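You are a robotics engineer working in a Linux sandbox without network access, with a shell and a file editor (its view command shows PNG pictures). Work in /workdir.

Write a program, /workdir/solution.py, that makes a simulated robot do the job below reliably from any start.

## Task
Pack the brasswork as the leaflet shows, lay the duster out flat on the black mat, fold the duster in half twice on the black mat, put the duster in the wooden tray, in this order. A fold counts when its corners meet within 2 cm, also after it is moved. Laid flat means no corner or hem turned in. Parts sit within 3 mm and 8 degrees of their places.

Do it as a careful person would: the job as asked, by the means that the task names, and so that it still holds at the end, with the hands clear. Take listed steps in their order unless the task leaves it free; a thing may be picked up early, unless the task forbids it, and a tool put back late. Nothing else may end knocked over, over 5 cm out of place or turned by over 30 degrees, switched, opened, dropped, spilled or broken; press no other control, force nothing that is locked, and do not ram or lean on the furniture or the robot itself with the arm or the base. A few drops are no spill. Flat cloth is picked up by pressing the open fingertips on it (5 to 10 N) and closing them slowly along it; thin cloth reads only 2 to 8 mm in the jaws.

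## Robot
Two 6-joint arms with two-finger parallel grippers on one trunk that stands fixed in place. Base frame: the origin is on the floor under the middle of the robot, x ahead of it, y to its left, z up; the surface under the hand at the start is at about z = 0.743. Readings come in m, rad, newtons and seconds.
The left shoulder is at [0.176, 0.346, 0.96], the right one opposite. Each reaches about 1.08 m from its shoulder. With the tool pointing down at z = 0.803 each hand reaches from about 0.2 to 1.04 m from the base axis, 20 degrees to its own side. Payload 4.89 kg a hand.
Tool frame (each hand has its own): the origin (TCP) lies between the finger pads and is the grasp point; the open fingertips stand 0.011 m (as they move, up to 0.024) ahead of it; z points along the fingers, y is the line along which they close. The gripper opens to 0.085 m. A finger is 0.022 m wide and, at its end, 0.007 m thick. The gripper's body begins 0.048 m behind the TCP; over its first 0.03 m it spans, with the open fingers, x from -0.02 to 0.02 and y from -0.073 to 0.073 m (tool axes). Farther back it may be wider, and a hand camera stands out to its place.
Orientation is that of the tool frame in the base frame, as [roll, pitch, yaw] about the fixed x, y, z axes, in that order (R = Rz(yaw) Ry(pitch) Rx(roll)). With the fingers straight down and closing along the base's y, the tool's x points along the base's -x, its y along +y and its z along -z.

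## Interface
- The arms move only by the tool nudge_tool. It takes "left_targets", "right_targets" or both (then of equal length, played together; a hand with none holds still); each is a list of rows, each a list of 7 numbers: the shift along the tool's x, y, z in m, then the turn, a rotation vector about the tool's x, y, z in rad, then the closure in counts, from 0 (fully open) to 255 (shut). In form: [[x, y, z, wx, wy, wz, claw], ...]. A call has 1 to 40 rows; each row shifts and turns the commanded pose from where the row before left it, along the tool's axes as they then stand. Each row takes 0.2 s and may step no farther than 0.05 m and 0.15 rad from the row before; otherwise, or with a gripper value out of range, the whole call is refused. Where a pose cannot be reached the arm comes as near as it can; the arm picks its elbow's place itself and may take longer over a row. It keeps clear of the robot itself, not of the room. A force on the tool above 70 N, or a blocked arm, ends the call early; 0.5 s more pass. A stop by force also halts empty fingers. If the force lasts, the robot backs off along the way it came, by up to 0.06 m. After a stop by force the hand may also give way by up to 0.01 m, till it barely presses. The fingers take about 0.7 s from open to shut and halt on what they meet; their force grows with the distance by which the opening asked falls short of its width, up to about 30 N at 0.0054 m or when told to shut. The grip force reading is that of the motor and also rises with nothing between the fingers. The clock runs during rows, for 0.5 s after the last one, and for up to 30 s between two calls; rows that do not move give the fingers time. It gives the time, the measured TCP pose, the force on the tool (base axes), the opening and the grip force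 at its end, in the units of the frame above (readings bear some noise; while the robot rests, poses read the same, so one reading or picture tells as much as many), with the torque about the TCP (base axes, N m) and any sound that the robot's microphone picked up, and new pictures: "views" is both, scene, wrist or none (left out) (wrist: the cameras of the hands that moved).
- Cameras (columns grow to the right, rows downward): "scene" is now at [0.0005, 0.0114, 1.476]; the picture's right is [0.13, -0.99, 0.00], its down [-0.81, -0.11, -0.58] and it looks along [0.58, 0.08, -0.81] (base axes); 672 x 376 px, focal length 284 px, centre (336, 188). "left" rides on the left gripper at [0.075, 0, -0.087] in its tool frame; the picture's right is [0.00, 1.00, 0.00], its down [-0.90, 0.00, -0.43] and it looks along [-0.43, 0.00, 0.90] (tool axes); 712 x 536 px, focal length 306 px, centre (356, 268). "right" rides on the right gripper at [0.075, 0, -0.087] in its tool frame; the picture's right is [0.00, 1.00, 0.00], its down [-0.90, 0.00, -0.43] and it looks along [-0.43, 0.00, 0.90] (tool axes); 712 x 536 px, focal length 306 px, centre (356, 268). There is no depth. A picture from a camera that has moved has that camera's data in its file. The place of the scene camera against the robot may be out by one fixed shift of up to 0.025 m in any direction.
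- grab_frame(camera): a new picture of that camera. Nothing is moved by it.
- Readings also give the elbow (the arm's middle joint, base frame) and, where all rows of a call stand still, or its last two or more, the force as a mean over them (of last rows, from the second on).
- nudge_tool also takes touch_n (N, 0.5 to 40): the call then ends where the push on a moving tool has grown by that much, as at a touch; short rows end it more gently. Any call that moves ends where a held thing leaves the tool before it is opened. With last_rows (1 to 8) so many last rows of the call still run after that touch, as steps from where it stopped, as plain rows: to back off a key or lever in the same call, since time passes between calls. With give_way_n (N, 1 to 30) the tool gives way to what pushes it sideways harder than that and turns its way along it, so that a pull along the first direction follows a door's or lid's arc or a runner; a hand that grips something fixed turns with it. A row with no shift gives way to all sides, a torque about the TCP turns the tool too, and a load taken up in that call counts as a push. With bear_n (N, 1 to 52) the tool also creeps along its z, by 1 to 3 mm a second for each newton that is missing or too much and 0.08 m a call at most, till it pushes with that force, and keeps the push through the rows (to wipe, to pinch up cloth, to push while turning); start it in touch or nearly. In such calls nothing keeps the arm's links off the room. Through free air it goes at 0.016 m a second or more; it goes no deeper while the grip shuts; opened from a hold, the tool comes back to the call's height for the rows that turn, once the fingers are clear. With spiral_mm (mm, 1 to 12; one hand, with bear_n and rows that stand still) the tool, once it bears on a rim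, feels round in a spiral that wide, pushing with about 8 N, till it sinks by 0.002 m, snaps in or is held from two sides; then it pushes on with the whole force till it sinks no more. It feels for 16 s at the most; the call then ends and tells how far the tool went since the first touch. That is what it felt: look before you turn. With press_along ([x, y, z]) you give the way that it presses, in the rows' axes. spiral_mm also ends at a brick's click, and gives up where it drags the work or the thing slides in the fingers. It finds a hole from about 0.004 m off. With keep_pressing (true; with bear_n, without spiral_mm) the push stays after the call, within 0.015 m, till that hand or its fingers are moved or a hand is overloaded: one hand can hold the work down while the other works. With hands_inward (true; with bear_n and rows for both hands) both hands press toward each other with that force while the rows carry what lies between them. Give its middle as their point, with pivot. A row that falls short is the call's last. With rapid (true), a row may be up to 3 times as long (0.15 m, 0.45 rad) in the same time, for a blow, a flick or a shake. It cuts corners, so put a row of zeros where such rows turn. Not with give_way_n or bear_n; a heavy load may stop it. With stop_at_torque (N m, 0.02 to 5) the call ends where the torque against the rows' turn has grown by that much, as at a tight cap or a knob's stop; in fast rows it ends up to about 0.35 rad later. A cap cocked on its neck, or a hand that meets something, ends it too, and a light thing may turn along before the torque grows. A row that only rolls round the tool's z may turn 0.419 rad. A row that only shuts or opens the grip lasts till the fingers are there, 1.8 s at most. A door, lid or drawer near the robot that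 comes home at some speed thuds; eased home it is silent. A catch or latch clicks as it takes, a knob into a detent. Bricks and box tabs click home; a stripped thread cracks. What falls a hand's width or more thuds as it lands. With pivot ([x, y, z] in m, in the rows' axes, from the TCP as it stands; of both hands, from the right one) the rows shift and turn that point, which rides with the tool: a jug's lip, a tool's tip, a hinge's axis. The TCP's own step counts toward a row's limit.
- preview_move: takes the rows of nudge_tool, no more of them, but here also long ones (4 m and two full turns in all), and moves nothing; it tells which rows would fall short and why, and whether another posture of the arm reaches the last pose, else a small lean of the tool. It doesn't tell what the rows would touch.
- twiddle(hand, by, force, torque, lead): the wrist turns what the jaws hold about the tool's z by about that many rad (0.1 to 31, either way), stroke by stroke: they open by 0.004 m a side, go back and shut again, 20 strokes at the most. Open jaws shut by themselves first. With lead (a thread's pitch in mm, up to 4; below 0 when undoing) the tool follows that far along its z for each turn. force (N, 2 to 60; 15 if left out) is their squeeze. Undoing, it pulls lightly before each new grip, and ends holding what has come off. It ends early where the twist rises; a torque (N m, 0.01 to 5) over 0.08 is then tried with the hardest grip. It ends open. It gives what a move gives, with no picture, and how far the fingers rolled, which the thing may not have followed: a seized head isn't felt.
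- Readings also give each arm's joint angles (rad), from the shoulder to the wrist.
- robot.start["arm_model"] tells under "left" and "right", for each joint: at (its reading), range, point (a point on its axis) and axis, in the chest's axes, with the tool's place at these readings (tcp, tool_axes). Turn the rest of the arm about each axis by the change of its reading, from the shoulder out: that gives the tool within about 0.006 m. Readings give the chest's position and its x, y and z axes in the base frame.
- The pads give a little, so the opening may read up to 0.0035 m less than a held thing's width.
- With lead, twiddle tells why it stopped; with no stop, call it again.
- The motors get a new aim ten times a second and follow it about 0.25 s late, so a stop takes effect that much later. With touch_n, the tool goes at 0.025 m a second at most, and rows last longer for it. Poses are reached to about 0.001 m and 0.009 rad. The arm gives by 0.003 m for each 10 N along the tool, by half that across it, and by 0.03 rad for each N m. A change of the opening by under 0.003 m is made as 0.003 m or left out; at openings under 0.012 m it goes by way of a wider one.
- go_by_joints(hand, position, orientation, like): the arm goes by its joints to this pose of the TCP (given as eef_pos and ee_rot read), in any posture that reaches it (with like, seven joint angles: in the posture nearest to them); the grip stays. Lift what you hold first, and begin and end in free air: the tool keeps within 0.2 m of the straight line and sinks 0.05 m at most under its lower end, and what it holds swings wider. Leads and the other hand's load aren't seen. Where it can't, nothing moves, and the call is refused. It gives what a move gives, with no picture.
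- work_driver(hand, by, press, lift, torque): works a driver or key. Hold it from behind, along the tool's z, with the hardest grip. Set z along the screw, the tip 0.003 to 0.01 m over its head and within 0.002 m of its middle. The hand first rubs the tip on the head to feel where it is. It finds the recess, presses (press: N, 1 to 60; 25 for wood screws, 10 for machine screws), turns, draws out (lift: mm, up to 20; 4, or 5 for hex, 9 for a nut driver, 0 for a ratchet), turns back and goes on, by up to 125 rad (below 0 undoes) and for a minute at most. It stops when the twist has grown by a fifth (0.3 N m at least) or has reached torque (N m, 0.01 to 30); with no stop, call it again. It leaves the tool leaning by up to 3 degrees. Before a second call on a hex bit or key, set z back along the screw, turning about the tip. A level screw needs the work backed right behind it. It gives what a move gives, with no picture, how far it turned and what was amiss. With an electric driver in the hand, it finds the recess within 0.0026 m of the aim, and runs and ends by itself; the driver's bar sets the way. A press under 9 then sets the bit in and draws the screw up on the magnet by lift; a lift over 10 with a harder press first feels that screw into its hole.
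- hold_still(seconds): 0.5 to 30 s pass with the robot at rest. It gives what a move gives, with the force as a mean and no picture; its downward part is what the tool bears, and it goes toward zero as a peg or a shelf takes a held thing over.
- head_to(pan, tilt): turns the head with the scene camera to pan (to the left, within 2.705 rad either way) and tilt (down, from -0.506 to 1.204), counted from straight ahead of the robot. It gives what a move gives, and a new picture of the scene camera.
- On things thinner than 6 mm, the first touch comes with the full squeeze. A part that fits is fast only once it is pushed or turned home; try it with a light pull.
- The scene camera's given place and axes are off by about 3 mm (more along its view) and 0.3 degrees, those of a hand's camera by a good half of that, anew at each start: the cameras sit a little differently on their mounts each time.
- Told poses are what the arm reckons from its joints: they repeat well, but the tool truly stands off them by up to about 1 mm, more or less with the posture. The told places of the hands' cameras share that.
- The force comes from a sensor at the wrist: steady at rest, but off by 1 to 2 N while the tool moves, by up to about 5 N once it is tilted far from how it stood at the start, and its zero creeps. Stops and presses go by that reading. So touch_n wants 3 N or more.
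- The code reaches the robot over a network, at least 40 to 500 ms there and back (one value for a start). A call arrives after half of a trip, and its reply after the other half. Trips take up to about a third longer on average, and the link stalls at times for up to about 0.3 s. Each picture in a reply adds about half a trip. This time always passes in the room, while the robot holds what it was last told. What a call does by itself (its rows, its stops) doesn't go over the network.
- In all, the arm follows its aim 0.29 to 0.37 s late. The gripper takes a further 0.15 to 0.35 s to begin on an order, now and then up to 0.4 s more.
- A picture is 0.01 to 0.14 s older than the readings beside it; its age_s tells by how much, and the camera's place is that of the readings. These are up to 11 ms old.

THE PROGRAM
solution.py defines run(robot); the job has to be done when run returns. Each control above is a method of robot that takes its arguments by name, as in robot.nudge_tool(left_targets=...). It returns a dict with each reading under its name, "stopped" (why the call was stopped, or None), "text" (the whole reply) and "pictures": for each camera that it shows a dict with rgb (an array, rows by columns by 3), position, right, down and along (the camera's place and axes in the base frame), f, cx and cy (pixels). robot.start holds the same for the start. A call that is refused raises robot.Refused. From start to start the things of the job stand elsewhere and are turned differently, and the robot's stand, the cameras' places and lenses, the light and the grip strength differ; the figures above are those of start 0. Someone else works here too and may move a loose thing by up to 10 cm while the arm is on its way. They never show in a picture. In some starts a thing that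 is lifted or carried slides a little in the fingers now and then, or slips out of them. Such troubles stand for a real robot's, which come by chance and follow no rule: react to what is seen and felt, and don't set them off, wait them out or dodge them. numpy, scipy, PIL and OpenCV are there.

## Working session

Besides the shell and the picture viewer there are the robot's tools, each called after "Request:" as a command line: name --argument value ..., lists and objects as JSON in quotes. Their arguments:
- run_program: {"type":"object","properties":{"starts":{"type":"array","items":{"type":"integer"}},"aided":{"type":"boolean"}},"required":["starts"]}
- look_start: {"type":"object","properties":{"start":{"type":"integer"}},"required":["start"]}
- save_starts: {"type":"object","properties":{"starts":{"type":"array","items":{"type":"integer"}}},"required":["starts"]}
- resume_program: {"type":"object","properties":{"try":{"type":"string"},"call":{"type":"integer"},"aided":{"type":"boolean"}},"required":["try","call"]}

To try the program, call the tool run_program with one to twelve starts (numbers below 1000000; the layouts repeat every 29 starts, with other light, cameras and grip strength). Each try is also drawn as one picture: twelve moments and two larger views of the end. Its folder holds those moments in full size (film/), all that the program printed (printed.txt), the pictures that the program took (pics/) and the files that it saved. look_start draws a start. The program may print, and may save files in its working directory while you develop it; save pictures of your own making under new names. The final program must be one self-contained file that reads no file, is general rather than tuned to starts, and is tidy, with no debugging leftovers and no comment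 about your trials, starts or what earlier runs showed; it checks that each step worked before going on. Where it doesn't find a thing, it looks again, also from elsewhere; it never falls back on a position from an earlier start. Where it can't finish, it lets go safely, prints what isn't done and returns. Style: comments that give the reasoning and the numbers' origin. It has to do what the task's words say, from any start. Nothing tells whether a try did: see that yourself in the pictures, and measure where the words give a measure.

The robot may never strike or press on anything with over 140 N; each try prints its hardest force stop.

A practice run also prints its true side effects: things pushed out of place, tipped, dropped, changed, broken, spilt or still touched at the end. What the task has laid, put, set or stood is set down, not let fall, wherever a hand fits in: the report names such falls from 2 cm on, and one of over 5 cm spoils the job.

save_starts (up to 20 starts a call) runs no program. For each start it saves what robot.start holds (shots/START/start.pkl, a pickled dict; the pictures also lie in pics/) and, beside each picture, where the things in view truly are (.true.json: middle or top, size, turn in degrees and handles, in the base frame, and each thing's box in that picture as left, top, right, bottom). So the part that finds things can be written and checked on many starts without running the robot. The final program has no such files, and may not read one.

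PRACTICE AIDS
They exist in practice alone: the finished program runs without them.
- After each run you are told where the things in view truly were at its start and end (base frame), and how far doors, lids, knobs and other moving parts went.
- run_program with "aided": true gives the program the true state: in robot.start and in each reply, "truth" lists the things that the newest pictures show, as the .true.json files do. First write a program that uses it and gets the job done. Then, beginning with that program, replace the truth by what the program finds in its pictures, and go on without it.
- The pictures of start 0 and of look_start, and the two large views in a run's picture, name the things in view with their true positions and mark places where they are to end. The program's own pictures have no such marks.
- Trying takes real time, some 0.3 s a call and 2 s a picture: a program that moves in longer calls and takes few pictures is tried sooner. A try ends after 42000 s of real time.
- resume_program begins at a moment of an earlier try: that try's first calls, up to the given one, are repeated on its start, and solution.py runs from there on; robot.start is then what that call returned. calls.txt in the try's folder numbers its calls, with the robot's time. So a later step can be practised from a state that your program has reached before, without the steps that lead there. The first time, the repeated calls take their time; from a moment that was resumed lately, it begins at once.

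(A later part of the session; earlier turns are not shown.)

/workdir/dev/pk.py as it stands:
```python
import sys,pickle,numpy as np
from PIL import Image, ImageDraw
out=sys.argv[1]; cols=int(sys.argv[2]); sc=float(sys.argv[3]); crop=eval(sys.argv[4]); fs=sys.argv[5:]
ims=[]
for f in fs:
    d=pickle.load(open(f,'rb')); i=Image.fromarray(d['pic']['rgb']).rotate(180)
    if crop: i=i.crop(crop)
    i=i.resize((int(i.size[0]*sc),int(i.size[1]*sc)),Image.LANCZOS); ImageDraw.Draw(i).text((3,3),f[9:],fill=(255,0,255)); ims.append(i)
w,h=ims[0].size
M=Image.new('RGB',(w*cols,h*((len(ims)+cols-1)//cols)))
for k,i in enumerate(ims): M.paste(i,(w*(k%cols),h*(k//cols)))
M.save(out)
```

```bash
cd /workdir; a=runs/025_start121; b=runs/025_start124; python dev/pk.py /tmp/a.png 4 0.6 "(56,120,656,536)" $a/v43.pkl $a/v44.pkl $a/v45.pkl $a/v46.pkl $a/v47.pkl $a/v48.pkl $a/v51.pkl $a/v53.pkl $b/v42.pkl $b/v43.pkl $b/v44.pkl $b/v45.pkl $b/v46.pkl $b/v47.pkl $b/v48.pkl $b/v51.pkl; for d in runs/025_*; do echo $d $(sed -n '/FOLD2/,$p' $d/log.txt | grep -A30 "^TAKE" | grep -o "R\[[0-9]*\].*gap [0-9.]*" | grep -o "gap.*" | head -3); done
```

```text
runs/025_start116
runs/025_start117 gap 0.0109 gap 0.0109 gap 0.0109
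runs/025_start118
runs/025_start120 gap 0.0120 gap 0.0120 gap 0.0116
runs/025_start121 gap 0.0060 gap 0.0060 gap 0.0060
runs/025_start124 gap 0.0093 gap 0.0093 gap 0.0093
runs/025_start126 gap 0.0096 gap 0.0096 gap 0.0096
runs/025_start127 gap 0.0120 gap 0.0120 gap 0.0120
runs/025_start128 gap 0.0041 gap 0.0041 gap 0.0041
runs/025_start129 gap 0.0048 gap 0.0048 gap 0.0048
runs/025_start130 gap 0.0044 gap 0.0044 gap 0.0044
runs/025_start137 gap 0.0046 gap 0.0046 gap 0.0046
```

View /tmp/a.png

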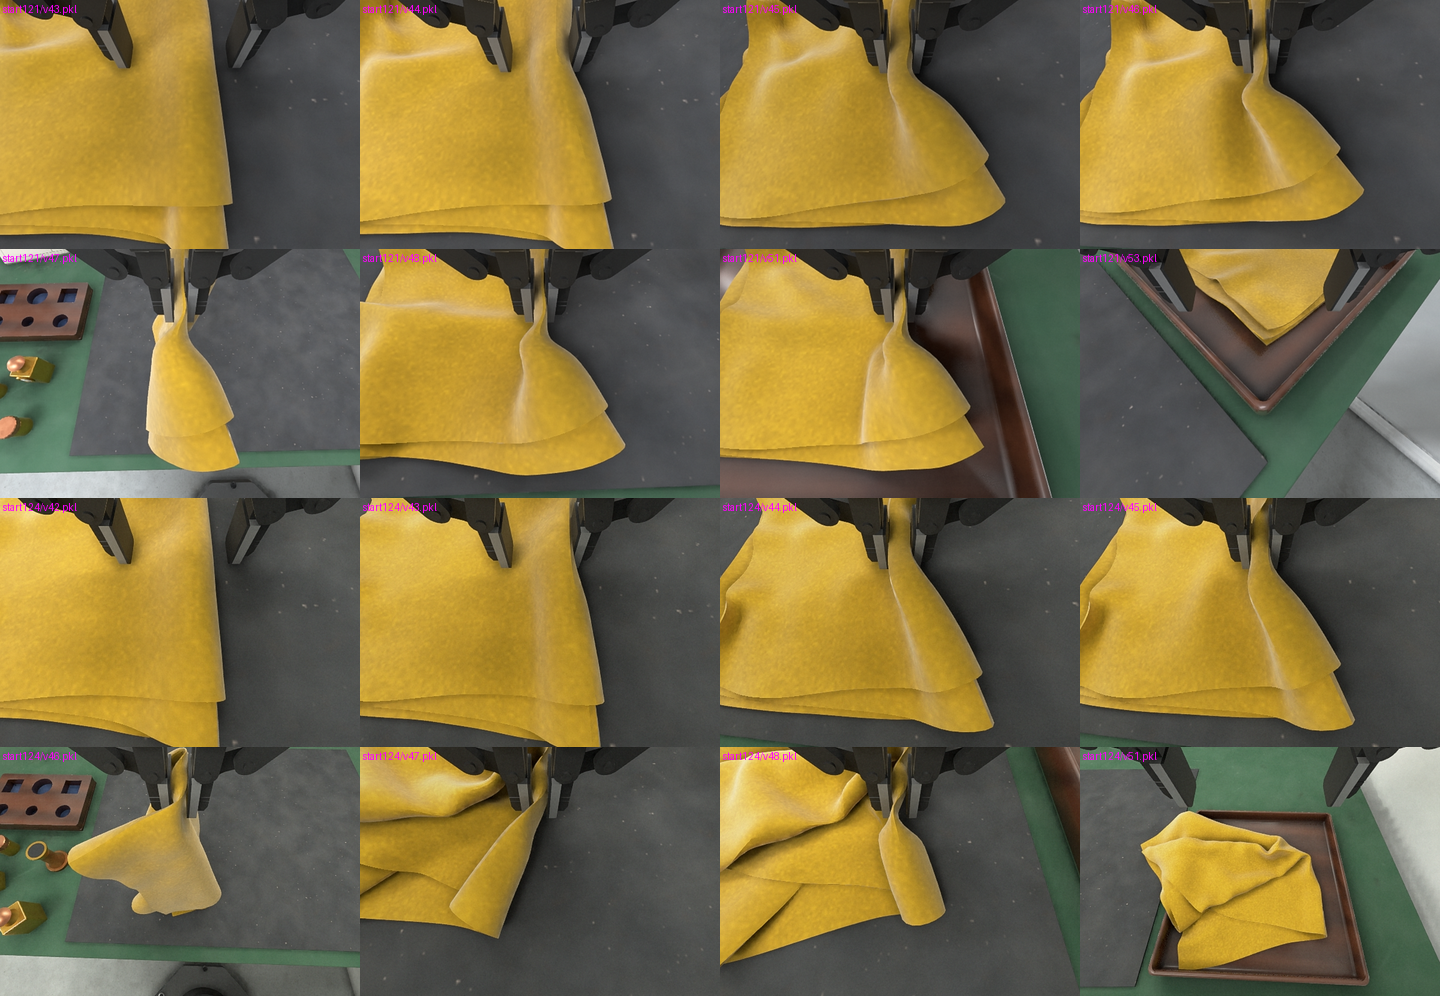

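```bash
cd /workdir; cat > dev/stw.py <<'E'
import sys,re,numpy as np
def rel(l):
    C=np.array([eval(x) for x in re.findall(r'\[-?\d+,-?\d+,-?\d+\]',l)[:4]]); return C
def f(C): return ''.join('(%d,%d,%d)'%tuple(c-C[0]) for c in C[1:])
for d in sys.argv[1:]:
    L=open(d+'/log.txt').read().split('\n')
    i=[k for k,l in enumerate(L) if l.startswith('FOLD2')]
    if not i: continue
    before=[l for l in L[:i[0]] if l.startswith('DUSTER')][-1]
    after=[l for l in L[i[0]:] if l.startswith('DUSTER')]
    if not after: continue
    gaps=[re.findall(r'gap ([\d.]+)',l)[-1] for l in L[i[0]:] if 'R[' in l and 'gap' in l]
    gaps=[g for g in gaps if float(g)<0.0135][-2:]
    st=[k for k,l in enumerate(L) if l.startswith('STOW')]
    fin=[l for l in L[st[-1]:] if l.startswith('DUSTER')][0] if st else after[-1]
    A,B=rel(before),rel(fin)
    mx=lambda C:np.linalg.norm(C[:,None]-C[None],axis=2).max()
    print(d[5:], f(A),'%2.0f'%mx(A),'->',f(B),'%2.0f'%mx(B),' d',f((B-A)),gaps)
E
python dev/stw.py runs/019_* runs/020_* runs/021_* runs/023_*; for r in 019 020 023; do d=$(ls -d runs/${r}_* | head -1); echo == $r; sed -n '/def stow/,/^# ---- dev/p' $d/solution.py | sed -n '/height = /,/held =/p' | cut -c1-200; done
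```

```text
019_start0 (-2,-10,17)(7,-3,10)(12,-6,3) 20 -> (-2,-22,7)(5,-7,1)(12,-4,-3) 25  d (0,-12,-10)(-2,-4,-9)(0,2,-6) ['0.0104', '0.0104']
019_start11 (0,11,17)(3,15,6)(19,3,1) 26 -> (1,-1,18)(4,12,10)(20,-1,2) 25  d (1,-12,1)(1,-3,4)(1,-4,1) ['0.0051', '0.0051']
019_start15 (-3,-9,16)(-4,-3,9)(5,-8,3) 19 -> (2,-24,16)(0,-9,10)(5,-13,4) 29  d (5,-15,0)(4,-6,1)(0,-5,1) ['0.0052', '0.0044']
019_start18 (8,-2,13)(5,14,7)(-7,-9,3) 26 -> (13,-15,14)(1,7,11)(-6,-17,2) 27  d (5,-13,1)(-4,-7,4)(1,-8,-1) ['0.0105', '0.0076']
019_start19 (8,-12,25)(1,2,9)(0,-10,2) 29 -> (2,-21,7)(-1,-2,0)(-3,-14,-10) 22  d (-6,-9,-18)(-2,-4,-9)(-3,-4,-12) ['0.0116', '0.0116']
019_start20 (-2,-5,15)(14,2,12)(10,-1,2) 19 -> (-1,-20,15)(14,-7,14)(8,-5,3) 25  d (1,-15,0)(0,-9,2)(-2,-4,1) ['0.0067', '0.0065']
019_start22 (9,-27,17)(16,-3,12)(12,-6,2) 33 -> (7,-32,16)(14,-7,13)(11,-11,2) 36  d (-2,-5,-1)(-2,-4,1)(-1,-5,0) ['0.0045', '0.0040']
019_start3 (5,-11,15)(11,-8,6)(11,-5,3) 19 -> (3,-22,16)(10,-7,6)(17,-3,4) 27  d (-2,-11,1)(-1,1,0)(6,2,1) ['0.0053', '0.0048']
019_start5 (16,-4,17)(12,2,7)(7,-5,2) 24 -> (17,-13,16)(11,-2,10)(6,-4,4) 27  d (1,-9,-1)(-1,-4,3)(-1,1,2) ['0.0041', '0.0041']
019_start9 (3,-4,19)(19,19,9)(6,-10,2) 33 -> (0,-13,20)(15,12,11)(6,-17,3) 31  d (-3,-9,1)(-4,-7,2)(0,-7,1) ['0.0048', '0.0044']
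020_start1 (13,-11,16)(16,5,5)(6,-4,2) 23 -> (10,-17,-1)(13,-3,-2)(6,-10,-13) 20  d (-3,-6,-17)(-3,-8,-7)(0,-6,-15) ['0.0037', '0.0037']
020_start10 (8,-8,3)(9,3,1)(73,-38,2) 82 -> (11,-19,5)(14,-4,2)(78,-44,2) 90  d (3,-11,2)(5,-7,1)(5,-6,0) ['0.0099', '0.0095']
020_start15 (8,-13,7)(19,-3,3)(-1,-11,2) 22 -> (4,-27,-2)(19,-12,-7)(-1,-12,-9) 27  d (-4,-14,-9)(0,-9,-10)(0,-1,-11) ['0.0052', '0.0044']
020_start16 (22,7,8)(14,12,0)(4,-4,2) 24 -> (29,-1,8)(19,12,5)(5,-7,2) 30  d (7,-8,0)(5,0,5)(1,-3,0) ['0.0044', '0.0039']
020_start2 (14,-2,11)(24,8,0)(7,-5,2) 25 -> (20,-20,-1)(29,-3,-1)(5,-8,-5) 29  d (6,-18,-12)(5,-11,-1)(-2,-3,-7) ['0.0048', '0.0036']
020_start20 (13,-4,8)(5,11,3)(1,-4,2) 18 -> (14,-28,1)(7,-11,-2)(1,-11,-4) 31  d (1,-24,-7)(2,-22,-5)(0,-7,-6) ['0.0049', '0.0041']
020_start23 (24,-16,37)(7,11,4)(3,-15,3) 47 -> (14,2,14)(19,7,26)(4,-32,2) 48  d (-10,18,-23)(12,-4,22)(1,-17,-1) ['0.0044', '0.0041']
020_start24 (14,-36,6)(15,5,10)(10,-12,18) 41 -> (9,-36,-32)(16,-6,-5)(5,-17,-5) 49  d (-5,0,-38)(1,-11,-15)(-5,-5,-23) ['0.0105', '0.0099']
020_start26 (97,-188,28)(-2,-14,12)(-11,-16,6) 213 -> (104,-190,21)(2,-11,-2)(-9,-8,-7) 218  d (7,-2,-7)(4,3,-14)(2,8,-13) ['0.0064', '0.0044']
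020_start4 (55,-124,4)(4,1,3)(4,-6,2) 136 -> (-15,-31,-36)(3,-4,-23)(0,-8,-31) 50  d (-70,93,-40)(-1,-5,-26)(-4,-2,-33) ['0.0106', '0.0099']
020_start6 (6,-1,11)(13,5,6)(9,-7,2) 15 -> (12,-16,13)(14,-3,8)(8,-13,2) 24  d (6,-15,2)(1,-8,2)(-1,-6,0) ['0.0047', '0.0040']
020_start7 (108,-179,18)(23,8,5)(4,-6,13) 210 -> (89,-188,27)(24,-1,8)(2,-12,7) 210  d (-19,-9,9)(1,-9,3)(-2,-6,-6) ['0.0089', '0.0073']
021_start58 (4,-6,9)(-3,2,3)(10,1,2) 13 -> (2,-9,9)(-4,3,4)(9,1,2) 14  d (-2,-3,0)(-1,1,1)(-1,0,0) ['0.0068', '0.0065']
021_start59 (6,4,9)(-5,4,1)(11,2,2) 16 -> (6,-15,9)(-2,-3,2)(11,-4,2) 18  d (0,-19,0)(3,-7,1)(0,-6,0) ['0.0068', '0.0044']
021_start61 (-9,-18,12)(-6,-6,2)(10,-1,2) 27 -> (-7,-23,11)(-3,-7,4)(11,2,2) 32  d (2,-5,-1)(3,-1,2)(1,3,0) ['0.0035', '0.0035']
021_start62 (23,5,13)(-1,7,3)(6,3,2) 27 -> (26,-4,14)(3,7,3)(13,0,2) 30  d (3,-9,1)(4,0,0)(7,-3,0) ['0.0073', '0.0045']
021_start63 (-4,3,7)(-8,14,0)(13,2,2) 24 -> (-8,1,6)(-8,17,0)(10,-7,1) 30  d (-4,-2,-1)(0,3,0)(-3,-9,-1) ['0.0064', '0.0060']
021_start64 (1,-28,17)(-10,-41,35)(-22,-50,-1) 55 -> (-3,-39,17)(-9,16,0)(-26,-51,0) 69  d (-4,-11,0)(1,57,-35)(-4,-1,1) ['0.0051', '0.0044']
021_start65 (-3,-7,6)(-9,-8,1)(10,3,2) 22 -> (-15,-26,4)(-10,-8,1)(10,2,2) 38  d (-12,-19,-2)(-1,0,0)(0,-1,0) ['0.0108', '0.0104']
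021_start66 (14,10,9)(1,9,1)(1,-2,2) 19 -> (16,-1,9)(4,11,2)(2,0,2) 18  d (2,-11,0)(3,2,1)(1,2,0) ['0.0072', '0.0063']
021_start68 (16,11,12)(0,12,2)(10,7,2) 23 -> (23,-8,12)(3,2,4)(11,2,2) 27  d (7,-19,0)(3,-10,2)(1,-5,0) ['0.0128', '0.0123']
021_start69 (15,16,6)(1,18,0)(-2,2,2) 23 -> (16,1,8)(3,14,4)(1,-1,2) 19  d (1,-15,2)(2,-4,4)(3,-3,0) ['0.0060', '0.0040']
023_start70 (12,2,12)(25,25,0)(-1,-12,4) 45 -> (2,-29,11)(18,3,2)(-5,-29,2) 39  d (-10,-31,-1)(-7,-22,2)(-4,-17,-2) ['0.0122', '0.0122']
023_start71 (5,-6,11)(10,13,6)(1,-10,2) 25 -> (-1,-31,13)(9,-5,10)(-1,-25,2) 34  d (-6,-25,2)(-1,-18,4)(-2,-15,0) ['0.0124', '0.0120']
023_start72 (9,2,10)(5,8,2)(4,-5,2) 14 -> (6,-34,9)(4,-17,3)(4,-15,2) 36  d (-3,-36,-1)(-1,-25,1)(0,-10,0) ['0.0120', '0.0120']
023_start73 (-8,2,6)(-9,5,2)(5,-4,2) 17 -> (-1,-10,6)(1,3,3)(7,-2,2) 13  d (7,-12,0)(10,-2,1)(2,2,0) ['0.0117', '0.0117']
023_start74 (2,1,7)(6,15,3)(4,-1,2) 16 -> (5,-8,8)(7,10,7)(6,0,2) 18  d (3,-9,1)(1,-5,4)(2,1,0) ['0.0120', '0.0125']
023_start75 (3,-7,11)(9,11,3)(1,-12,2) 24 -> (3,-30,11)(4,-3,5)(2,-16,2) 32  d (0,-23,0)(-5,-14,2)(1,-4,0) ['0.0116', '0.0116']
023_start76 (3,5,18)(7,25,0)(4,-5,2) 30 -> (0,-28,16)(2,-6,2)(-2,-37,2) 37  d (-3,-33,-2)(-5,-31,2)(-6,-32,0) ['0.0119', '0.0111']
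023_start77 (1,-4,7)(5,14,0)(-4,-17,1) 32 -> (-11,-41,5)(-6,-14,-1)(-4,-18,-4) 43  d (-12,-37,-2)(-11,-28,-1)(0,-1,-5) ['0.0122', '0.0122']
023_start80 (2,0,13)(6,16,0)(6,2,2) 21 -> (5,-21,14)(8,-1,3)(5,-12,2) 26  d (3,-21,1)(2,-17,3)(-1,-14,0) ['0.0116', '0.0116']
023_start81 (-5,-4,11)(-5,15,2)(1,-12,2) 28 -> (-13,-17,10)(-8,12,7)(-3,-16,2) 30  d (-8,-13,-1)(-3,-3,5)(-4,-4,0) ['0.0123', '0.0119']
== 019
        height = P['carry']
        tip = at(end, CLOTH_Z + 0.015)
        arms.move({RIGHT: [hold.pose(at(hold.pin - height * inward, CLOTH_Z + height), 0.0, -0.3),
                           there.pose(at(end + height * back, CLOTH_Z + height), 0.0, -0.1), there.pose(tip, 0.0, 0.0)]}, step=0.018)
        held = self.holding([hold])
== 020
        height = P['carry']
        tip = at(end, CLOTH_Z + 0.015)
        arms.move({RIGHT: [hold.pose(at(hold.pin - height * inward, CLOTH_Z + height), 0.0, -0.3),
                           there.pose(at(end + height * back, CLOTH_Z + height), 0.0, -0.1), there.pose(tip, 0.0, 0.0)]}, step=0.018)
        held = self.holding([hold])
== 023
        height = P['carry']
        tip = at(end, CLOTH_Z + 0.015)
        arms.move({RIGHT: [hold.pose(at(hold.pin - height * inward, CLOTH_Z + height), 0.0, -0.3),
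                           there.pose(at(end + height * back, CLOTH_Z + height), 0.0, -0.1), there.pose(tip, 0.0, 0.0)]}, step=0.018)
        held = self.holding([hold])
```

```bash
cd /workdir; for s in 116 117 118 137; do echo == $s; sed -n '/FOLD1/,$p' runs/025_start$s/log.txt | grep -v grab | sed '/FOLD False/q' | cut -c1-210 | sed "s/'press_along': \[[^]]*\]//" | head -24; done
```

```text
== 116
FOLD1
  #75 preview_move  PREVIEW every row is in reach
  #76 nudge_tool  L[15] [0.5001 0.4977 1.0002] F[0.0, 0.0, 0.4] gap 0.0851 t=173.9
  #77 nudge_tool  R[10] [ 0.3977 -0.129   0.7695] F[0.0, 0.3, 0.8] gap 0.0525 t=177.0
  #78 nudge_tool {'bear_n': 12, } R[7] [ 0.3973 -0.1283  0.7672] F[-1.2, -1.4, 11.8] gap 0.0528 t=179.6
DUSTER note r bear52 v13 [341,243,744] [348,-136,744] [344,-136,746] [343,235,757] top 0.76 open 0.52 MISS 03:15 12:4
SHARE -0.98 drop 0.0034
  #80 nudge_tool {'bear_n': 12, } R[3] [ 0.3975 -0.128   0.7671] F[-0.8, -1.5, 11.0] gap 0.0528 t=182.3
DUSTER note r bear52 v14 [341,243,744] [348,-136,744] [344,-136,746] [343,235,757] top 0.76 open 0.52 MISS 03:15 12:4
SHARE -1.01 drop 0.0024
  #82 nudge_tool {'bear_n': 12, } R[3] [ 0.3973 -0.1276  0.7667] F[2.2, -2.5, 10.7] gap 0.0528 t=184.9
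DUSTER note r bear52 v15 [341,243,744] [348,-136,744] [344,-136,746] [343,235,757] top 0.76 open 0.52 MISS 03:15 12:4
SHARE -1.07 drop 0.0014
  #84 nudge_tool {'bear_n': 12, } R[3] [ 0.3975 -0.1272  0.766 ] F[2.6, -3.3, 11.2] gap 0.0531 t=187.4
DUSTER note r bear52 v16 [341,243,744] [348,-136,744] [344,-136,746] [343,235,757] top 0.76 open 0.52 MISS 03:15 12:4
SHARE -0.78 drop 0.0007
  #86 nudge_tool {'bear_n': 12, } R[3] [ 0.3971 -0.1258  0.7662] F[2.2, -3.2, 11.8] gap 0.0531 t=189.9
DUSTER note r bear52 v17 [341,243,744] [348,-136,744] [344,-136,746] [343,235,757] top 0.76 open 0.52 MISS 03:15 12:4
  #88 nudge_tool {'bear_n': 12, } R[4] [ 0.3961 -0.121   0.7681] F[-1.4, -10.3, 15.4] gap 0.0356 t=192.6
DUSTER note r bear34 v18 [341,243,744] [348,-136,744] [347,-142,751] [343,235,758] top 0.76 open 0.52 MISS 03:16 12:9
  #90 nudge_tool {'bear_n': 12, } R[4] [ 0.3948 -0.109   0.7695] F[-3.1, -9.6, 13.0] gap 0.0175 t=195.4
DUSTER note r bear17 v19 [341,243,744] [359,-129,744] [357,-136,763] [343,235,758] top 0.766 open 0.5 MISS 03:16 12:20
  #92 nudge_tool  R[1] [ 0.3955 -0.1065  0.77  ] F[-2.0, -2.0, 3.9] gap 0.0165 t=197.7
  #93 nudge_tool  R[1] [ 0.3953 -0.1059  0.7706] F[-2.3, 0.4, 7.0] gap 0.0026 t=200.0
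== 117
FOLD1
  #75 preview_move  PREVIEW every row is in reach
  #76 nudge_tool  L[15] [0.5857 0.4997 1.0017] F[0.3, -0.4, 0.4] gap 0.0852 t=159.5
  #77 nudge_tool  R[10] [ 0.4985 -0.1237  0.7705] F[-0.2, -0.1, 0.7] gap 0.0524 t=162.5
  #78 nudge_tool {'bear_n': 12, } R[7] [ 0.4984 -0.1244  0.7666] F[-2.9, -2.2, 11.6] gap 0.0544 t=164.9
DUSTER note r bear52 v12 [441,250,744] [444,-132,745] [443,-134,747] [444,242,753] top 0.76 open 0.52 MISS 03:12 12:3
SHARE -0.87 drop 0.0034
  #80 nudge_tool {'bear_n': 12, } R[3] [ 0.4986 -0.1238  0.7662] F[-2.5, -2.9, 12.8] gap 0.0544 t=167.3
DUSTER note r bear52 v13 [441,250,744] [444,-132,745] [443,-134,747] [444,242,753] top 0.76 open 0.52 MISS 03:12 12:3
SHARE -0.87 drop 0.0024
  #82 nudge_tool {'bear_n': 12, } R[3] [ 0.4984 -0.1228  0.7661] F[-2.2, -2.9, 13.1] gap 0.0541 t=169.6
DUSTER note r bear52 v14 [441,250,744] [444,-132,745] [443,-134,747] [444,242,753] top 0.76 open 0.52 MISS 03:12 12:3
SHARE -0.55 drop 0.0014
  #84 nudge_tool {'bear_n': 12, } R[3] [ 0.4985 -0.1223  0.7661] F[0.8, -0.9, 12.0] gap 0.0536 t=171.9
DUSTER note r bear52 v15 [441,250,744] [444,-132,745] [443,-134,747] [444,242,753] top 0.76 open 0.52 MISS 03:12 12:3
SHARE 0.25 drop 0.0007
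  #86 nudge_tool {'bear_n': 12, } R[4] [ 0.4976 -0.1181  0.7682] F[-0.9, -11.3, 14.2] gap 0.0364 t=174.4
DUSTER note r bear34 v16 [441,250,744] [444,-132,745] [446,-138,747] [444,241,752] top 0.76 open 0.52 MISS 03:12 12:7
  #88 nudge_tool {'bear_n': 12, } R[4] [ 0.496  -0.1028  0.7696] F[-1.9, -1.0, 11.7] gap 0.0172 t=177.7
DUSTER note r bear17 v17 [441,250,744] [460,-102,754] [451,-119,754] [444,241,753] top 0.775 open 0.49 MISS 03:13 12:19
  #90 nudge_tool  R[1] [ 0.4961 -0.1023  0.7699] F[-1.0, 1.1, 6.5] gap 0.0168 t=179.5
  #91 nudge_tool  R[10] [ 0.4959 -0.0988  0.7699] F[-0.8, -3.8, 8.0] gap 0.0048 t=182.9
TAKE True 
DUSTER note r shut v18 [441,250,744] [461,-101,757] [451,-116,756] [444,241,753] top 0.776 open 0.49 MISS 03:13 12:18
== 118
FOLD1
  #73 preview_move  PREVIEW every row is in reach
  #74 nudge_tool  L[15] [0.5346 0.4    1.0016] F[0.2, 0.0, 0.0] gap 0.0851 t=156.2
  #75 nudge_tool  R[10] [ 0.4547 -0.2239  0.7688] F[-0.4, 0.8, 0.2] gap 0.0514 t=159.2
  #76 nudge_tool {'bear_n': 12, } R[7] [ 0.4544 -0.2246  0.7645] F[-1.7, -1.4, 11.8] gap 0.0532 t=161.6
DUSTER note r bear52 v12 [391,145,744] [398,-235,744] [395,-234,745] [396,143,746] top 0.761 open 0.52 MISS 03:6 12:3
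SHARE -1.14 drop 0.0034
  #78 nudge_tool {'bear_n': 12, } R[3] [ 0.4544 -0.2233  0.7648] F[-4.3, -3.6, 10.4] gap 0.0532 t=163.8
DUSTER note r bear52 v13 [391,145,744] [398,-235,744] [395,-234,745] [396,143,746] top 0.761 open 0.52 MISS 03:6 12:3
SHARE -1.12 drop 0.0024
  #80 nudge_tool {'bear_n': 12, } R[3] [ 0.4543 -0.2231  0.7645] F[-5.6, -3.8, 11.4] gap 0.0532 t=166.2
DUSTER note r bear52 v14 [391,145,744] [398,-235,744] [395,-234,745] [396,143,746] top 0.761 open 0.52 MISS 03:6 12:3
SHARE -0.60 drop 0.0014
  #82 nudge_tool {'bear_n': 12, } R[3] [ 0.4544 -0.2222  0.7644] F[-5.0, -1.1, 11.5] gap 0.0532 t=168.4
DUSTER note r bear52 v15 [391,145,744] [398,-235,744] [395,-234,745] [396,143,746] top 0.761 open 0.52 MISS 03:6 12:3
SHARE 0.03 drop 0.0007
  #84 nudge_tool {'bear_n': 12, } R[4] [ 0.4561 -0.2137  0.7673] F[-8.0, 0.4, 25.6] gap 0.0315 t=171.0
DUSTER note r bear34 v16 [391,145,744] [403,-235,744] [399,-237,751] [396,143,746] top 0.76 open 0.51 MISS 03:6 12:8
  #86 nudge_tool {'bear_n': 12, } R[4] [ 0.4545 -0.2058  0.7703] F[0.9, 0.8, 1.7] gap 0.0150 t=173.9 STOP: stopped in row 4 (right
DUSTER note r bear17 v17 [390,145,744] [424,-223,767] [413,-227,775] [395,142,747] top 0.775 open 0.5 MISS 03:7 12:14
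TAKE False 
  #88 nudge_tool  R[1] [ 0.4548 -0.2043  0.7751] F[0.1, 0.3, 0.1] gap 0.0049 t=176.8
DUSTER note r down v18 [390,145,744] [411,-231,751] [408,-236,750] [395,141,746] top 0.769 open 0.5 MISS 03:7 12:6
  #90 nudge_tool  R[5] [ 0.4552 -0.2187  0.7742] F[0.0, 0.9, 0.3] gap 0.0448 t=179.6
== 137
FOLD1
  #75 preview_move  PREVIEW every row is in reach
  #76 nudge_tool  L[15] [0.5    0.4512 1.0009] F[0.2, -0.8, -0.1] gap 0.0851 t=139.6
  #77 nudge_tool  R[10] [ 0.4102 -0.175   0.7694] F[0.4, 0.2, 0.3] gap 0.0517 t=142.3
  #78 nudge_tool {'bear_n': 12, } R[7] [ 0.4104 -0.1758  0.7647] F[-1.8, -2.3, 12.2] gap 0.0532 t=144.5
DUSTER note r bear52 v12 [342,192,744] [351,-189,744] [350,-187,746] [349,189,746] top 0.76 open 0.52 MISS 03:8 12:3
SHARE -0.86 drop 0.0034
  #80 nudge_tool {'bear_n': 12, } R[3] [ 0.4103 -0.1753  0.7647] F[0.8, -1.8, 11.0] gap 0.0528 t=146.0
DUSTER note r bear52 v13 [342,192,744] [351,-189,744] [350,-187,746] [349,189,746] top 0.76 open 0.52 MISS 03:8 12:3
SHARE -0.77 drop 0.0024
  #82 nudge_tool {'bear_n': 12, } R[3] [ 0.4103 -0.1741  0.7648] F[3.3, -0.9, 11.1] gap 0.0524 t=147.6
DUSTER note r bear52 v14 [342,192,744] [351,-189,744] [350,-187,746] [349,189,746] top 0.76 open 0.52 MISS 03:8 12:3
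SHARE -0.21 drop 0.0014
  #84 nudge_tool {'bear_n': 12, } R[4] [ 0.4089 -0.166   0.7671] F[1.9, -1.0, 17.7] gap 0.0353 t=150.0
DUSTER note r bear34 v15 [342,192,744] [352,-189,744] [352,-188,746] [349,189,746] top 0.76 open 0.51 MISS 03:8 12:2
  #86 nudge_tool {'bear_n': 12, } R[4] [ 0.4076 -0.1588  0.7689] F[0.0, -0.2, 2.4] gap 0.0171 t=151.8
DUSTER note r bear17 v16 [342,192,744] [372,-177,744] [375,-174,784] [349,189,746] top 0.784 open 0.5 MISS 03:8 12:40
  #88 nudge_tool  R[1] [ 0.4079 -0.1589  0.7684] F[-14.2, -2.6, 45.3] gap 0.0167 t=152.9
  #89 nudge_tool  R[1] [ 0.4079 -0.1589  0.7712] F[1.6, 0.2, 2.2] gap 0.0030 t=154.8 STOP: stopped in row 1 (right hand): the force on the tool passed its limit at 84 N (the readings are from after the
TAKE False 
  #90 nudge_tool  R[1] [ 0.4085 -0.1496  0.7744] F[0.3, -0.3, -0.4] gap 0.0030 t=155.8
DUSTER note r down v17 [342,192,744] [384,-171,744] [368,-175,767] [349,189,746] top 0.772 open 0.49 MISS 03:8 12:28
  #92 nudge_tool  R[6] [ 0.4094 -0.1706  0.7744] F[0.5, 0.8, -0.1] gap 0.0452 t=157.9
DUSTER note r opened v18 [342,192,744] [380,-179,744] [361,-182,771] [349,189,746] top 0.772 open 0.51 MISS 03:8 12:33
```

```bash
cd /workdir; a=runs/025_start116; b=runs/025_start117; c=runs/025_start137; d=runs/025_start121; grep "note r" $d/log.txt | head -8 | cut -c1-40; python dev/pk.py /tmp/a.png 4 0.9 "(156,160,556,460)" $a/v17.pkl $a/v18.pkl $a/v19.pkl $a/v20.pkl $b/v15.pkl $b/v16.pkl $b/v17.pkl $b/v18.pkl $c/v14.pkl $c/v15.pkl $c/v16.pkl $c/v17.pkl $d/v14.pkl $d/v15.pkl $d/v16.pkl $d/v17.pkl
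```

```text
DUSTER note r bear52 v13 [440,247,744] [
DUSTER note r bear52 v14 [440,247,744] [
DUSTER note r bear52 v15 [440,247,744] [
DUSTER note r bear34 v16 [440,247,744] [
DUSTER note r bear17 v17 [440,247,744] [
DUSTER note r shut v18 [440,247,744] [45
DUSTER note r lifted v29 [440,247,744] [
DUSTER note r over v31 [440,247,744] [45
```

View /tmp/a.png

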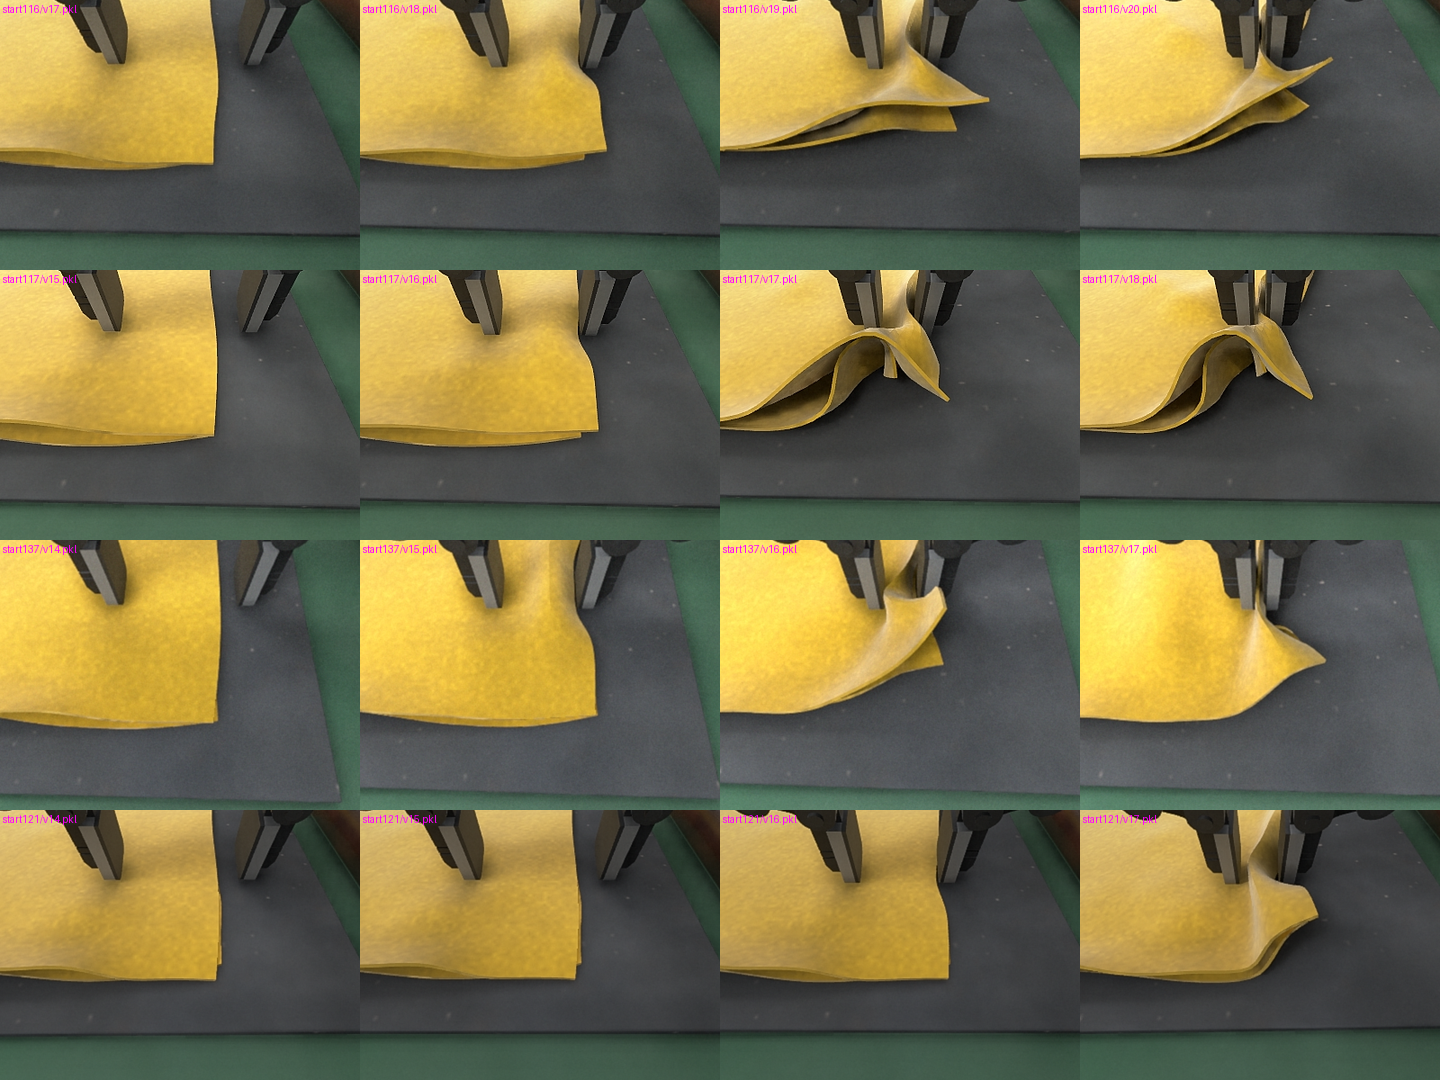

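```bash
cd /workdir; for r in 004 005 006 007 009 013 014 015 016 017 018 022; do d=$(ls -d runs/${r}_* | head -1); echo "== $d $(grep -o 'def [a-z_]*' $d/solution.py | awk '{print $2}' | tail -32 | tr '\n' ' ')" | cut -c1-330; done; for r in 004 005 006; do d=$(ls -d runs/${r}_* | head -1); echo "== $d"; sed -n '/^def run/,$p' $d/solution.py | cut -c1-200 | head -40; done
```

```text
== runs/004_start0 down __init__ pose rows go snap run 
== runs/005_start22 down counts __init__ pose show path go grip snap thing corners run 
== runs/006_start22 down counts __init__ pose show path go grip snap thing corners pinch run 
== runs/007_start4 down counts __init__ pose show path go grip snap thing corners pinch rel look run 
== runs/009_start0 down counts __init__ pose show path go grip snap thing corners unit rel look slide lay pinch keep lay_down run run 
== runs/013_start0 packed pack look_from locate_block refit_block calibrate survey inspect grasp_yaw close_look pick centred in_tool in_room let_go pose_for carry_height held_look insert __init__ __getattr__ call true fmt watch wrapper logged run corners edge_pose edge_grasp run 
== runs/014_start0 see slide pressing least_tilt tow way smooth clear flat lay_flat take holding release fold route stow __init__ __getattr__ call true fmt watch wrapper logged run layout corners look see slide send run 
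== runs/015_start0 fingertip pose __init__ parked look_at locate see slide pressing least_tilt tow way smooth clear flat lay_flat take holding release fold route stow __init__ __getattr__ call true fmt watch wrapper logged run run 
== runs/016_start0 see slide pressing least_tilt tow way smooth clear flat lay_flat take holding release fold route stow __init__ __getattr__ call true fmt watch wrapper logged run layout corners look see slide send run 
== runs/017_start0 leanings slide next_stop tow way smooth flat lay_flat take holding release peek fold route stow __init__ __getattr__ call true fmt watch wrapper logged run layout corners look see slide send peek run 
== runs/018_start0 next_stop tow way lift_corner short_corner flat lay_flat take holding release peek fold route stow __init__ __getattr__ call true fmt watch wrapper logged run layout corners look see slide send peek lc run 
== runs/022_start64 lay_flat load_share take pose bear holding let_go release put_back left_behind peek fold route stow __init__ __getattr__ call true fmt watch wrapper logged run layout corners look see slide send peek setup run 
== runs/004_start0
def run(robot):
    b = B(robot)
    print([k for k in dir(robot) if not k.startswith('_')])
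    print(robot.start.get('truth'))
    r = b.go('left', [0.62, 0.45, 1.0], down(0, 0.0))
    print(r['text']); print(r.keys())
    b.go('left', [0.66, 0.50, 0.93], down(0, 0.8))
    r = b.snap('left', 'leaf1'); print(r['text']); print(r.keys())
    b.go('left', [0.74, 0.56, 0.95], down(0, 0.8)); b.snap('left', 'leaf2')
    b.go('left', [0.74, 0.40, 0.95], down(0, 0.8)); b.snap('left', 'leaf3')
    b.go('left', [0.73, 0.42, 0.84], down(0, 0.8)); b.snap('left', 'leaf4')
    b.go('left', [0.73, 0.56, 0.84], down(0, 0.8)); b.snap('left', 'leaf5')
    b.go('left', [0.62, 0.5, 0.92], down(0, 0.0)); b.snap('left', 'b1')
    b.go('left', [0.59, 0.495, 0.82], down(0, 0.0)); b.snap('left', 'b2')
    b.go('left', [0.55, 0.56, 0.93], down(0, 0.0)); b.snap('left', 'b3')
    b.go('left', [0.47, 0.5, 0.86], down(0, 0.0)); b.snap('left', 'b4')
    b.go('left', [0.47, 0.66, 0.86], down(0, 0.0)); b.snap('left', 'b5')
    b.go('left', [0.50, 0.56, 0.95], down(0, -0.44)); b.snap('left', 'b6')
    r = robot.preview_move(left_targets=[[0.1,0,0,0,0,0,0],[-1.5,0,0,0,0,0,0]]); print(r)
    r = robot.head_to(pan=0.4, tilt=0.8); print(r['text'], r.keys())
== runs/005_start22
def run(robot):
    b = B(robot)
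    C = b.corners()
    g = np.array([0.72, -0.175, 0.79])
    b.claw[R] = counts(0.05)
    b.path({L: [([0.60, 0.2, 1.0], down(-0.7)), ([0.62, -0.03, 0.80], down(-1.0, 0.7))], R: [([0.72, -0.175, 0.95], down()), (g, down())]})
    r = b.go(R, g - [0, 0, 0.05], touch_n=4); print(r['text'])
    b.snap(R)
    r = b.grip([R], list(np.linspace(counts(0.05), 255, 13)), bear_n=7); print(r['text'])
    b.snap(R); b.snap(L); b.corners()
    p, _ = b.pose(R)
    b.go(R, p + [0, 0, 0.03], step=0.01)
    b.snap(R); b.snap(L); b.corners()
    b.go(L, [0.55, 0.4, 1.0], down(-0.5))
    b.go(R, [0.52, 0.2, 0.80], step=0.02)
    b.snap('scene'); b.corners()
    b.go(R, [0.52, 0.2, 0.772], step=0.02)
    b.grip([R], [counts(0.04)] * 2)
    b.go(R, [0.55, 0.0, 1.1])
    b.snap('scene'); b.snap(R); b.corners()
== runs/006_start22
def run(robot):
    b = B(robot)
    C = b.corners()
    pinch(b, R, (0.72, -0.44), 0, 0.085, 7, 18)
    pinch(b, R, (0.88, -0.44), 0, 0.05, 7, 13)
    pinch(b, R, (0.88, -0.2), 0, 0.07, 9, 20)
    b.go(R, [0.8, -0.3, 1.0], down(0, -0.2))
    b.snap(R); b.corners()
```

```bash
cd /workdir; for r in 008 009; do d=$(ls -d runs/${r}_* | head -1); echo "== $d"; ls $d | tr '\n' ' '; sed -n '/^def pinch/,$p' $d/solution.py | cut -c1-190 | head -75; done; grep -hv "^ *#" runs/009_start0/printed.txt | cut -c1-170 | tail -32
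```

```text
== runs/008_start0
calls.txt film film.png log.txt pics printed.txt solution.py def pinch(b, spots, gap=0.085, f=8, n=14, shift=None, pics=False, parts=1):
    """spots: {hand: (xy, rot)}; shift: {hand: xy vector travelled while closing}"""
    hs = list(spots)
    for h in hs: b.claw[h] = counts(gap)
    b.path({h: [([*spots[h][0], 0.86], spots[h][1]), ([*spots[h][0], 0.775], spots[h][1])] for h in hs}, tag='over')
    c0 = counts(gap)
    b.grip(hs, [c0] * 10, bear_n=f)
    seq = np.linspace(c0, 255, n + 1)[1:]
    d = {h: np.zeros(3) if shift is None else spots[h][1].inv().apply([*shift[h], 0]) / n for h in hs}
    k = 0
    per = int(np.ceil(n / parts))
    while k < n:
        part = seq[k:k + per]
        lead = [[0, 0, 0, 0, 0, 0, float(seq[k - 1])]] * 3 if k else []
        b.last = b.r.nudge_tool(**{h + '_targets': lead + [[*map(float, d[h]), 0, 0, 0, float(c)] for c in part] for h in hs}, bear_n=f)
        b.show('closing', hs)
        if b.last['stopped']:
            k += max(1, int(b.last['stopped'].split('row ')[1].split()[0]) - len(lead))
        else: k += per
    for h in hs: b.claw[h] = 255
    b.corners('pinched')
    if pics:
        for h in hs: b.snap(h)
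def keep(b, ways, **kw):
    """path that goes on after a stop"""
    for k in range(len(next(iter(ways.values())))):
        for _ in range(3):
            if not b.path({h: [w[k]] for h, w in ways.items()}, **kw)['stopped']: break
def lay_down(b, hs, d, hang=0.19, tilt=0.8):
    """lift the ridge and lay it down toward d"""
    p = {h: b.pose(h)[0] for h in hs}; r = {h: b.pose(h)[1] for h in hs}
    d3 = np.array([*d, 0.0]); Z = np.array([0, 0, 1.0])
    turn = lambda a: Rot.from_rotvec(np.cross(Z, d3) * a)
    top = hang - 0.025
    keep(b, {h: [(p[h] + top * Z - 0.1 * d3, None)] for h in hs}, step=0.015, tag='lifted')
    b.corners('lifted'); b.snap('scene')
    b.path({h: [(p[h] + (top - 0.02) * Z - 0.04 * d3, r[h] * Rot.identity()), (p[h] + 0.07 * Z + 0.07 * d3, turn(tilt * 0.6) * r[h]), (p[h] + 0.012 * Z + 0.13 * d3, turn(tilt) * r[h])] for h
    b.corners('laid')
    b.grip(hs, [counts(0.02)] * 2)
    rel(b, {h: 0.05 * d3 + 0.01 * Z for h in hs}, step=0.015)
    b.corners('released')

def run(robot):
    b = B(robot)
    var = int(round(robot.start['left_eef_pos'][0] * 1e4)) % 2
    m = lay(b)
    C = look(b, m, 'FLAT')[:, :2]
    ml, mr = (C[0] + C[3]) / 2, (C[1] + C[2]) / 2
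    e = unit(ml - mr); yaw = np.arctan2(e[1], e[0]) - np.pi / 2
    print('VAR', var)
    pinch(b, {L: (ml - 0.035 * e, down(yaw - np.pi / 2)), R: (mr + 0.035 * e, down(yaw + np.pi / 2))}, parts=(1, 3)[var], pics=True)
    lay_down(b, [L, R], np.array([-e[1], e[0]]))
    C = look(b, m, 'FOLD1')
    print('MISS', C[0] - C[3], C[1] - C[2])
_run = run
def run(robot):
    import sys, traceback
    old = sys.stdout; sys.stdout = open('log.txt', 'w', buffering=1)
    try: _run(robot)
    except Exception: traceback.print_exc(file=sys.stdout); traceback.print_exc(file=old)
    finally: sys.stdout.close(); sys.stdout = old
== runs/009_start0
calls.txt film film.png log.txt pics printed.txt solution.py def pinch(b, spots, gap=0.085, f=8, n=14, shift=None, pics=False, parts=1):
    """spots: {hand: (xy, rot)}; shift: {hand: xy vector travelled while closing}"""
    hs = list(spots)
    for h in hs: b.claw[h] = counts(gap)
    b.path({h: [([*spots[h][0], 0.86], spots[h][1]), ([*spots[h][0], 0.775], spots[h][1])] for h in hs}, tag='over')
    c0 = counts(gap)
    b.grip(hs, [c0] * 10, bear_n=f)
    seq = np.linspace(c0, 255, n + 1)[1:]
    d = {h: np.zeros(3) if shift is None else spots[h][1].inv().apply([*shift[h], 0]) / n for h in hs}
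    k = 0
    per = int(np.ceil(n / parts))
    while k < n:
        part = seq[k:k + per]
        lead = [[0, 0, 0, 0, 0, 0, float(seq[k - 1])]] * 3 if k else []
        b.last = b.r.nudge_tool(**{h + '_targets': lead + [[*map(float, d[h]), 0, 0, 0, float(c)] for c in part] for h in hs}, bear_n=f)
        b.show('closing', hs)
        if b.last['stopped']:
            k += max(1, int(b.last['stopped'].split('row ')[1].split()[0]) - len(lead))
        else: k += per
    for h in hs: b.claw[h] = 255
    b.corners('pinched')
    if pics:
        for h in hs: b.snap(h)
def keep(b, ways, **kw):
    """path that goes on after a stop"""
    for k in range(len(next(iter(ways.values())))):
        for _ in range(3):
            if not b.path({h: [w[k]] for h, w in ways.items()}, **kw)['stopped']: break
def lay_down(b, hs, d, hang=0.19, tilt=0.8):
    """lift the ridge and lay it down toward d"""
    p = {h: b.pose(h)[0] for h in hs}; r = {h: b.pose(h)[1] for h in hs}
    d3 = np.array([*d, 0.0]); Z = np.array([0, 0, 1.0])
    turn = lambda a: Rot.from_rotvec(np.cross(Z, d3) * a)
    top = hang - 0.025
    keep(b, {h: [(p[h] + top * Z - 0.1 * d3, None)] for h in hs}, step=0.015, tag='lifted')
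    b.corners('lifted'); b.snap('scene')
    b.path({h: [(p[h] + (top - 0.02) * Z - 0.04 * d3, r[h] * Rot.identity()), (p[h] + 0.07 * Z + 0.07 * d3, turn(tilt * 0.6) * r[h]), (p[h] + 0.012 * Z + 0.13 * d3, turn(tilt) * r[h])] for h
    b.corners('laid')
    b.grip(hs, [counts(0.02)] * 2)
    rel(b, {h: 0.05 * d3 + 0.01 * Z for h in hs}, step=0.015)
    b.corners('released')

def run(robot):
    b = B(robot)
    m = np.array([0.535, 0.1])
    b.snap(R); C = b.corners()[:, :2]
    # does the top layer slide alone?
    for top, bot, s in ((3, 0, -1), (2, 1, 1)):
        h = L if s < 0 else R
        a = C[top] + [-0.022, s * 0.025]
        slide(b, {h: [a, a + (C[bot] - C[top])]}, f=4, step=0.005)
        C = b.corners('fix')[:, :2]
    y = C[:, 1].mean(); x = C[:, 0].mean()
    b.path({L: [([0.4, 0.15, 0.9], down(0, 0.4))], R: [([x, -0.1, 0.9], down(0, -0.4))]})
    pinch(b, {L: (np.array([x - 0.165, y]), down(0, 0.4)), R: (np.array([x - 0.018, y]), down(0, -0.4))}, pics=True)
    rel(b, {L: [0, 0, 0.05], R: [0, 0, 0.05]}, step=0.015)
    b.snap(L); b.snap(R); b.corners()
    rel(b, {L: [0, 0, -0.05], R: [0, 0, -0.05]}, step=0.015)
    lay_down(b, [L, R], np.array([0, -1.0]), tilt=0.6)
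    look(b, m, 'FOLD2')
_run = run
def run(robot):
    import sys, traceback
    old = sys.stdout; sys.stdout = open('log.txt', 'w', buffering=1)
    try: _run(robot)
    except Exception: traceback.print_exc(file=sys.stdout); traceback.print_exc(file=old)
    finally: sys.stdout.close(); sys.stdout = old
```

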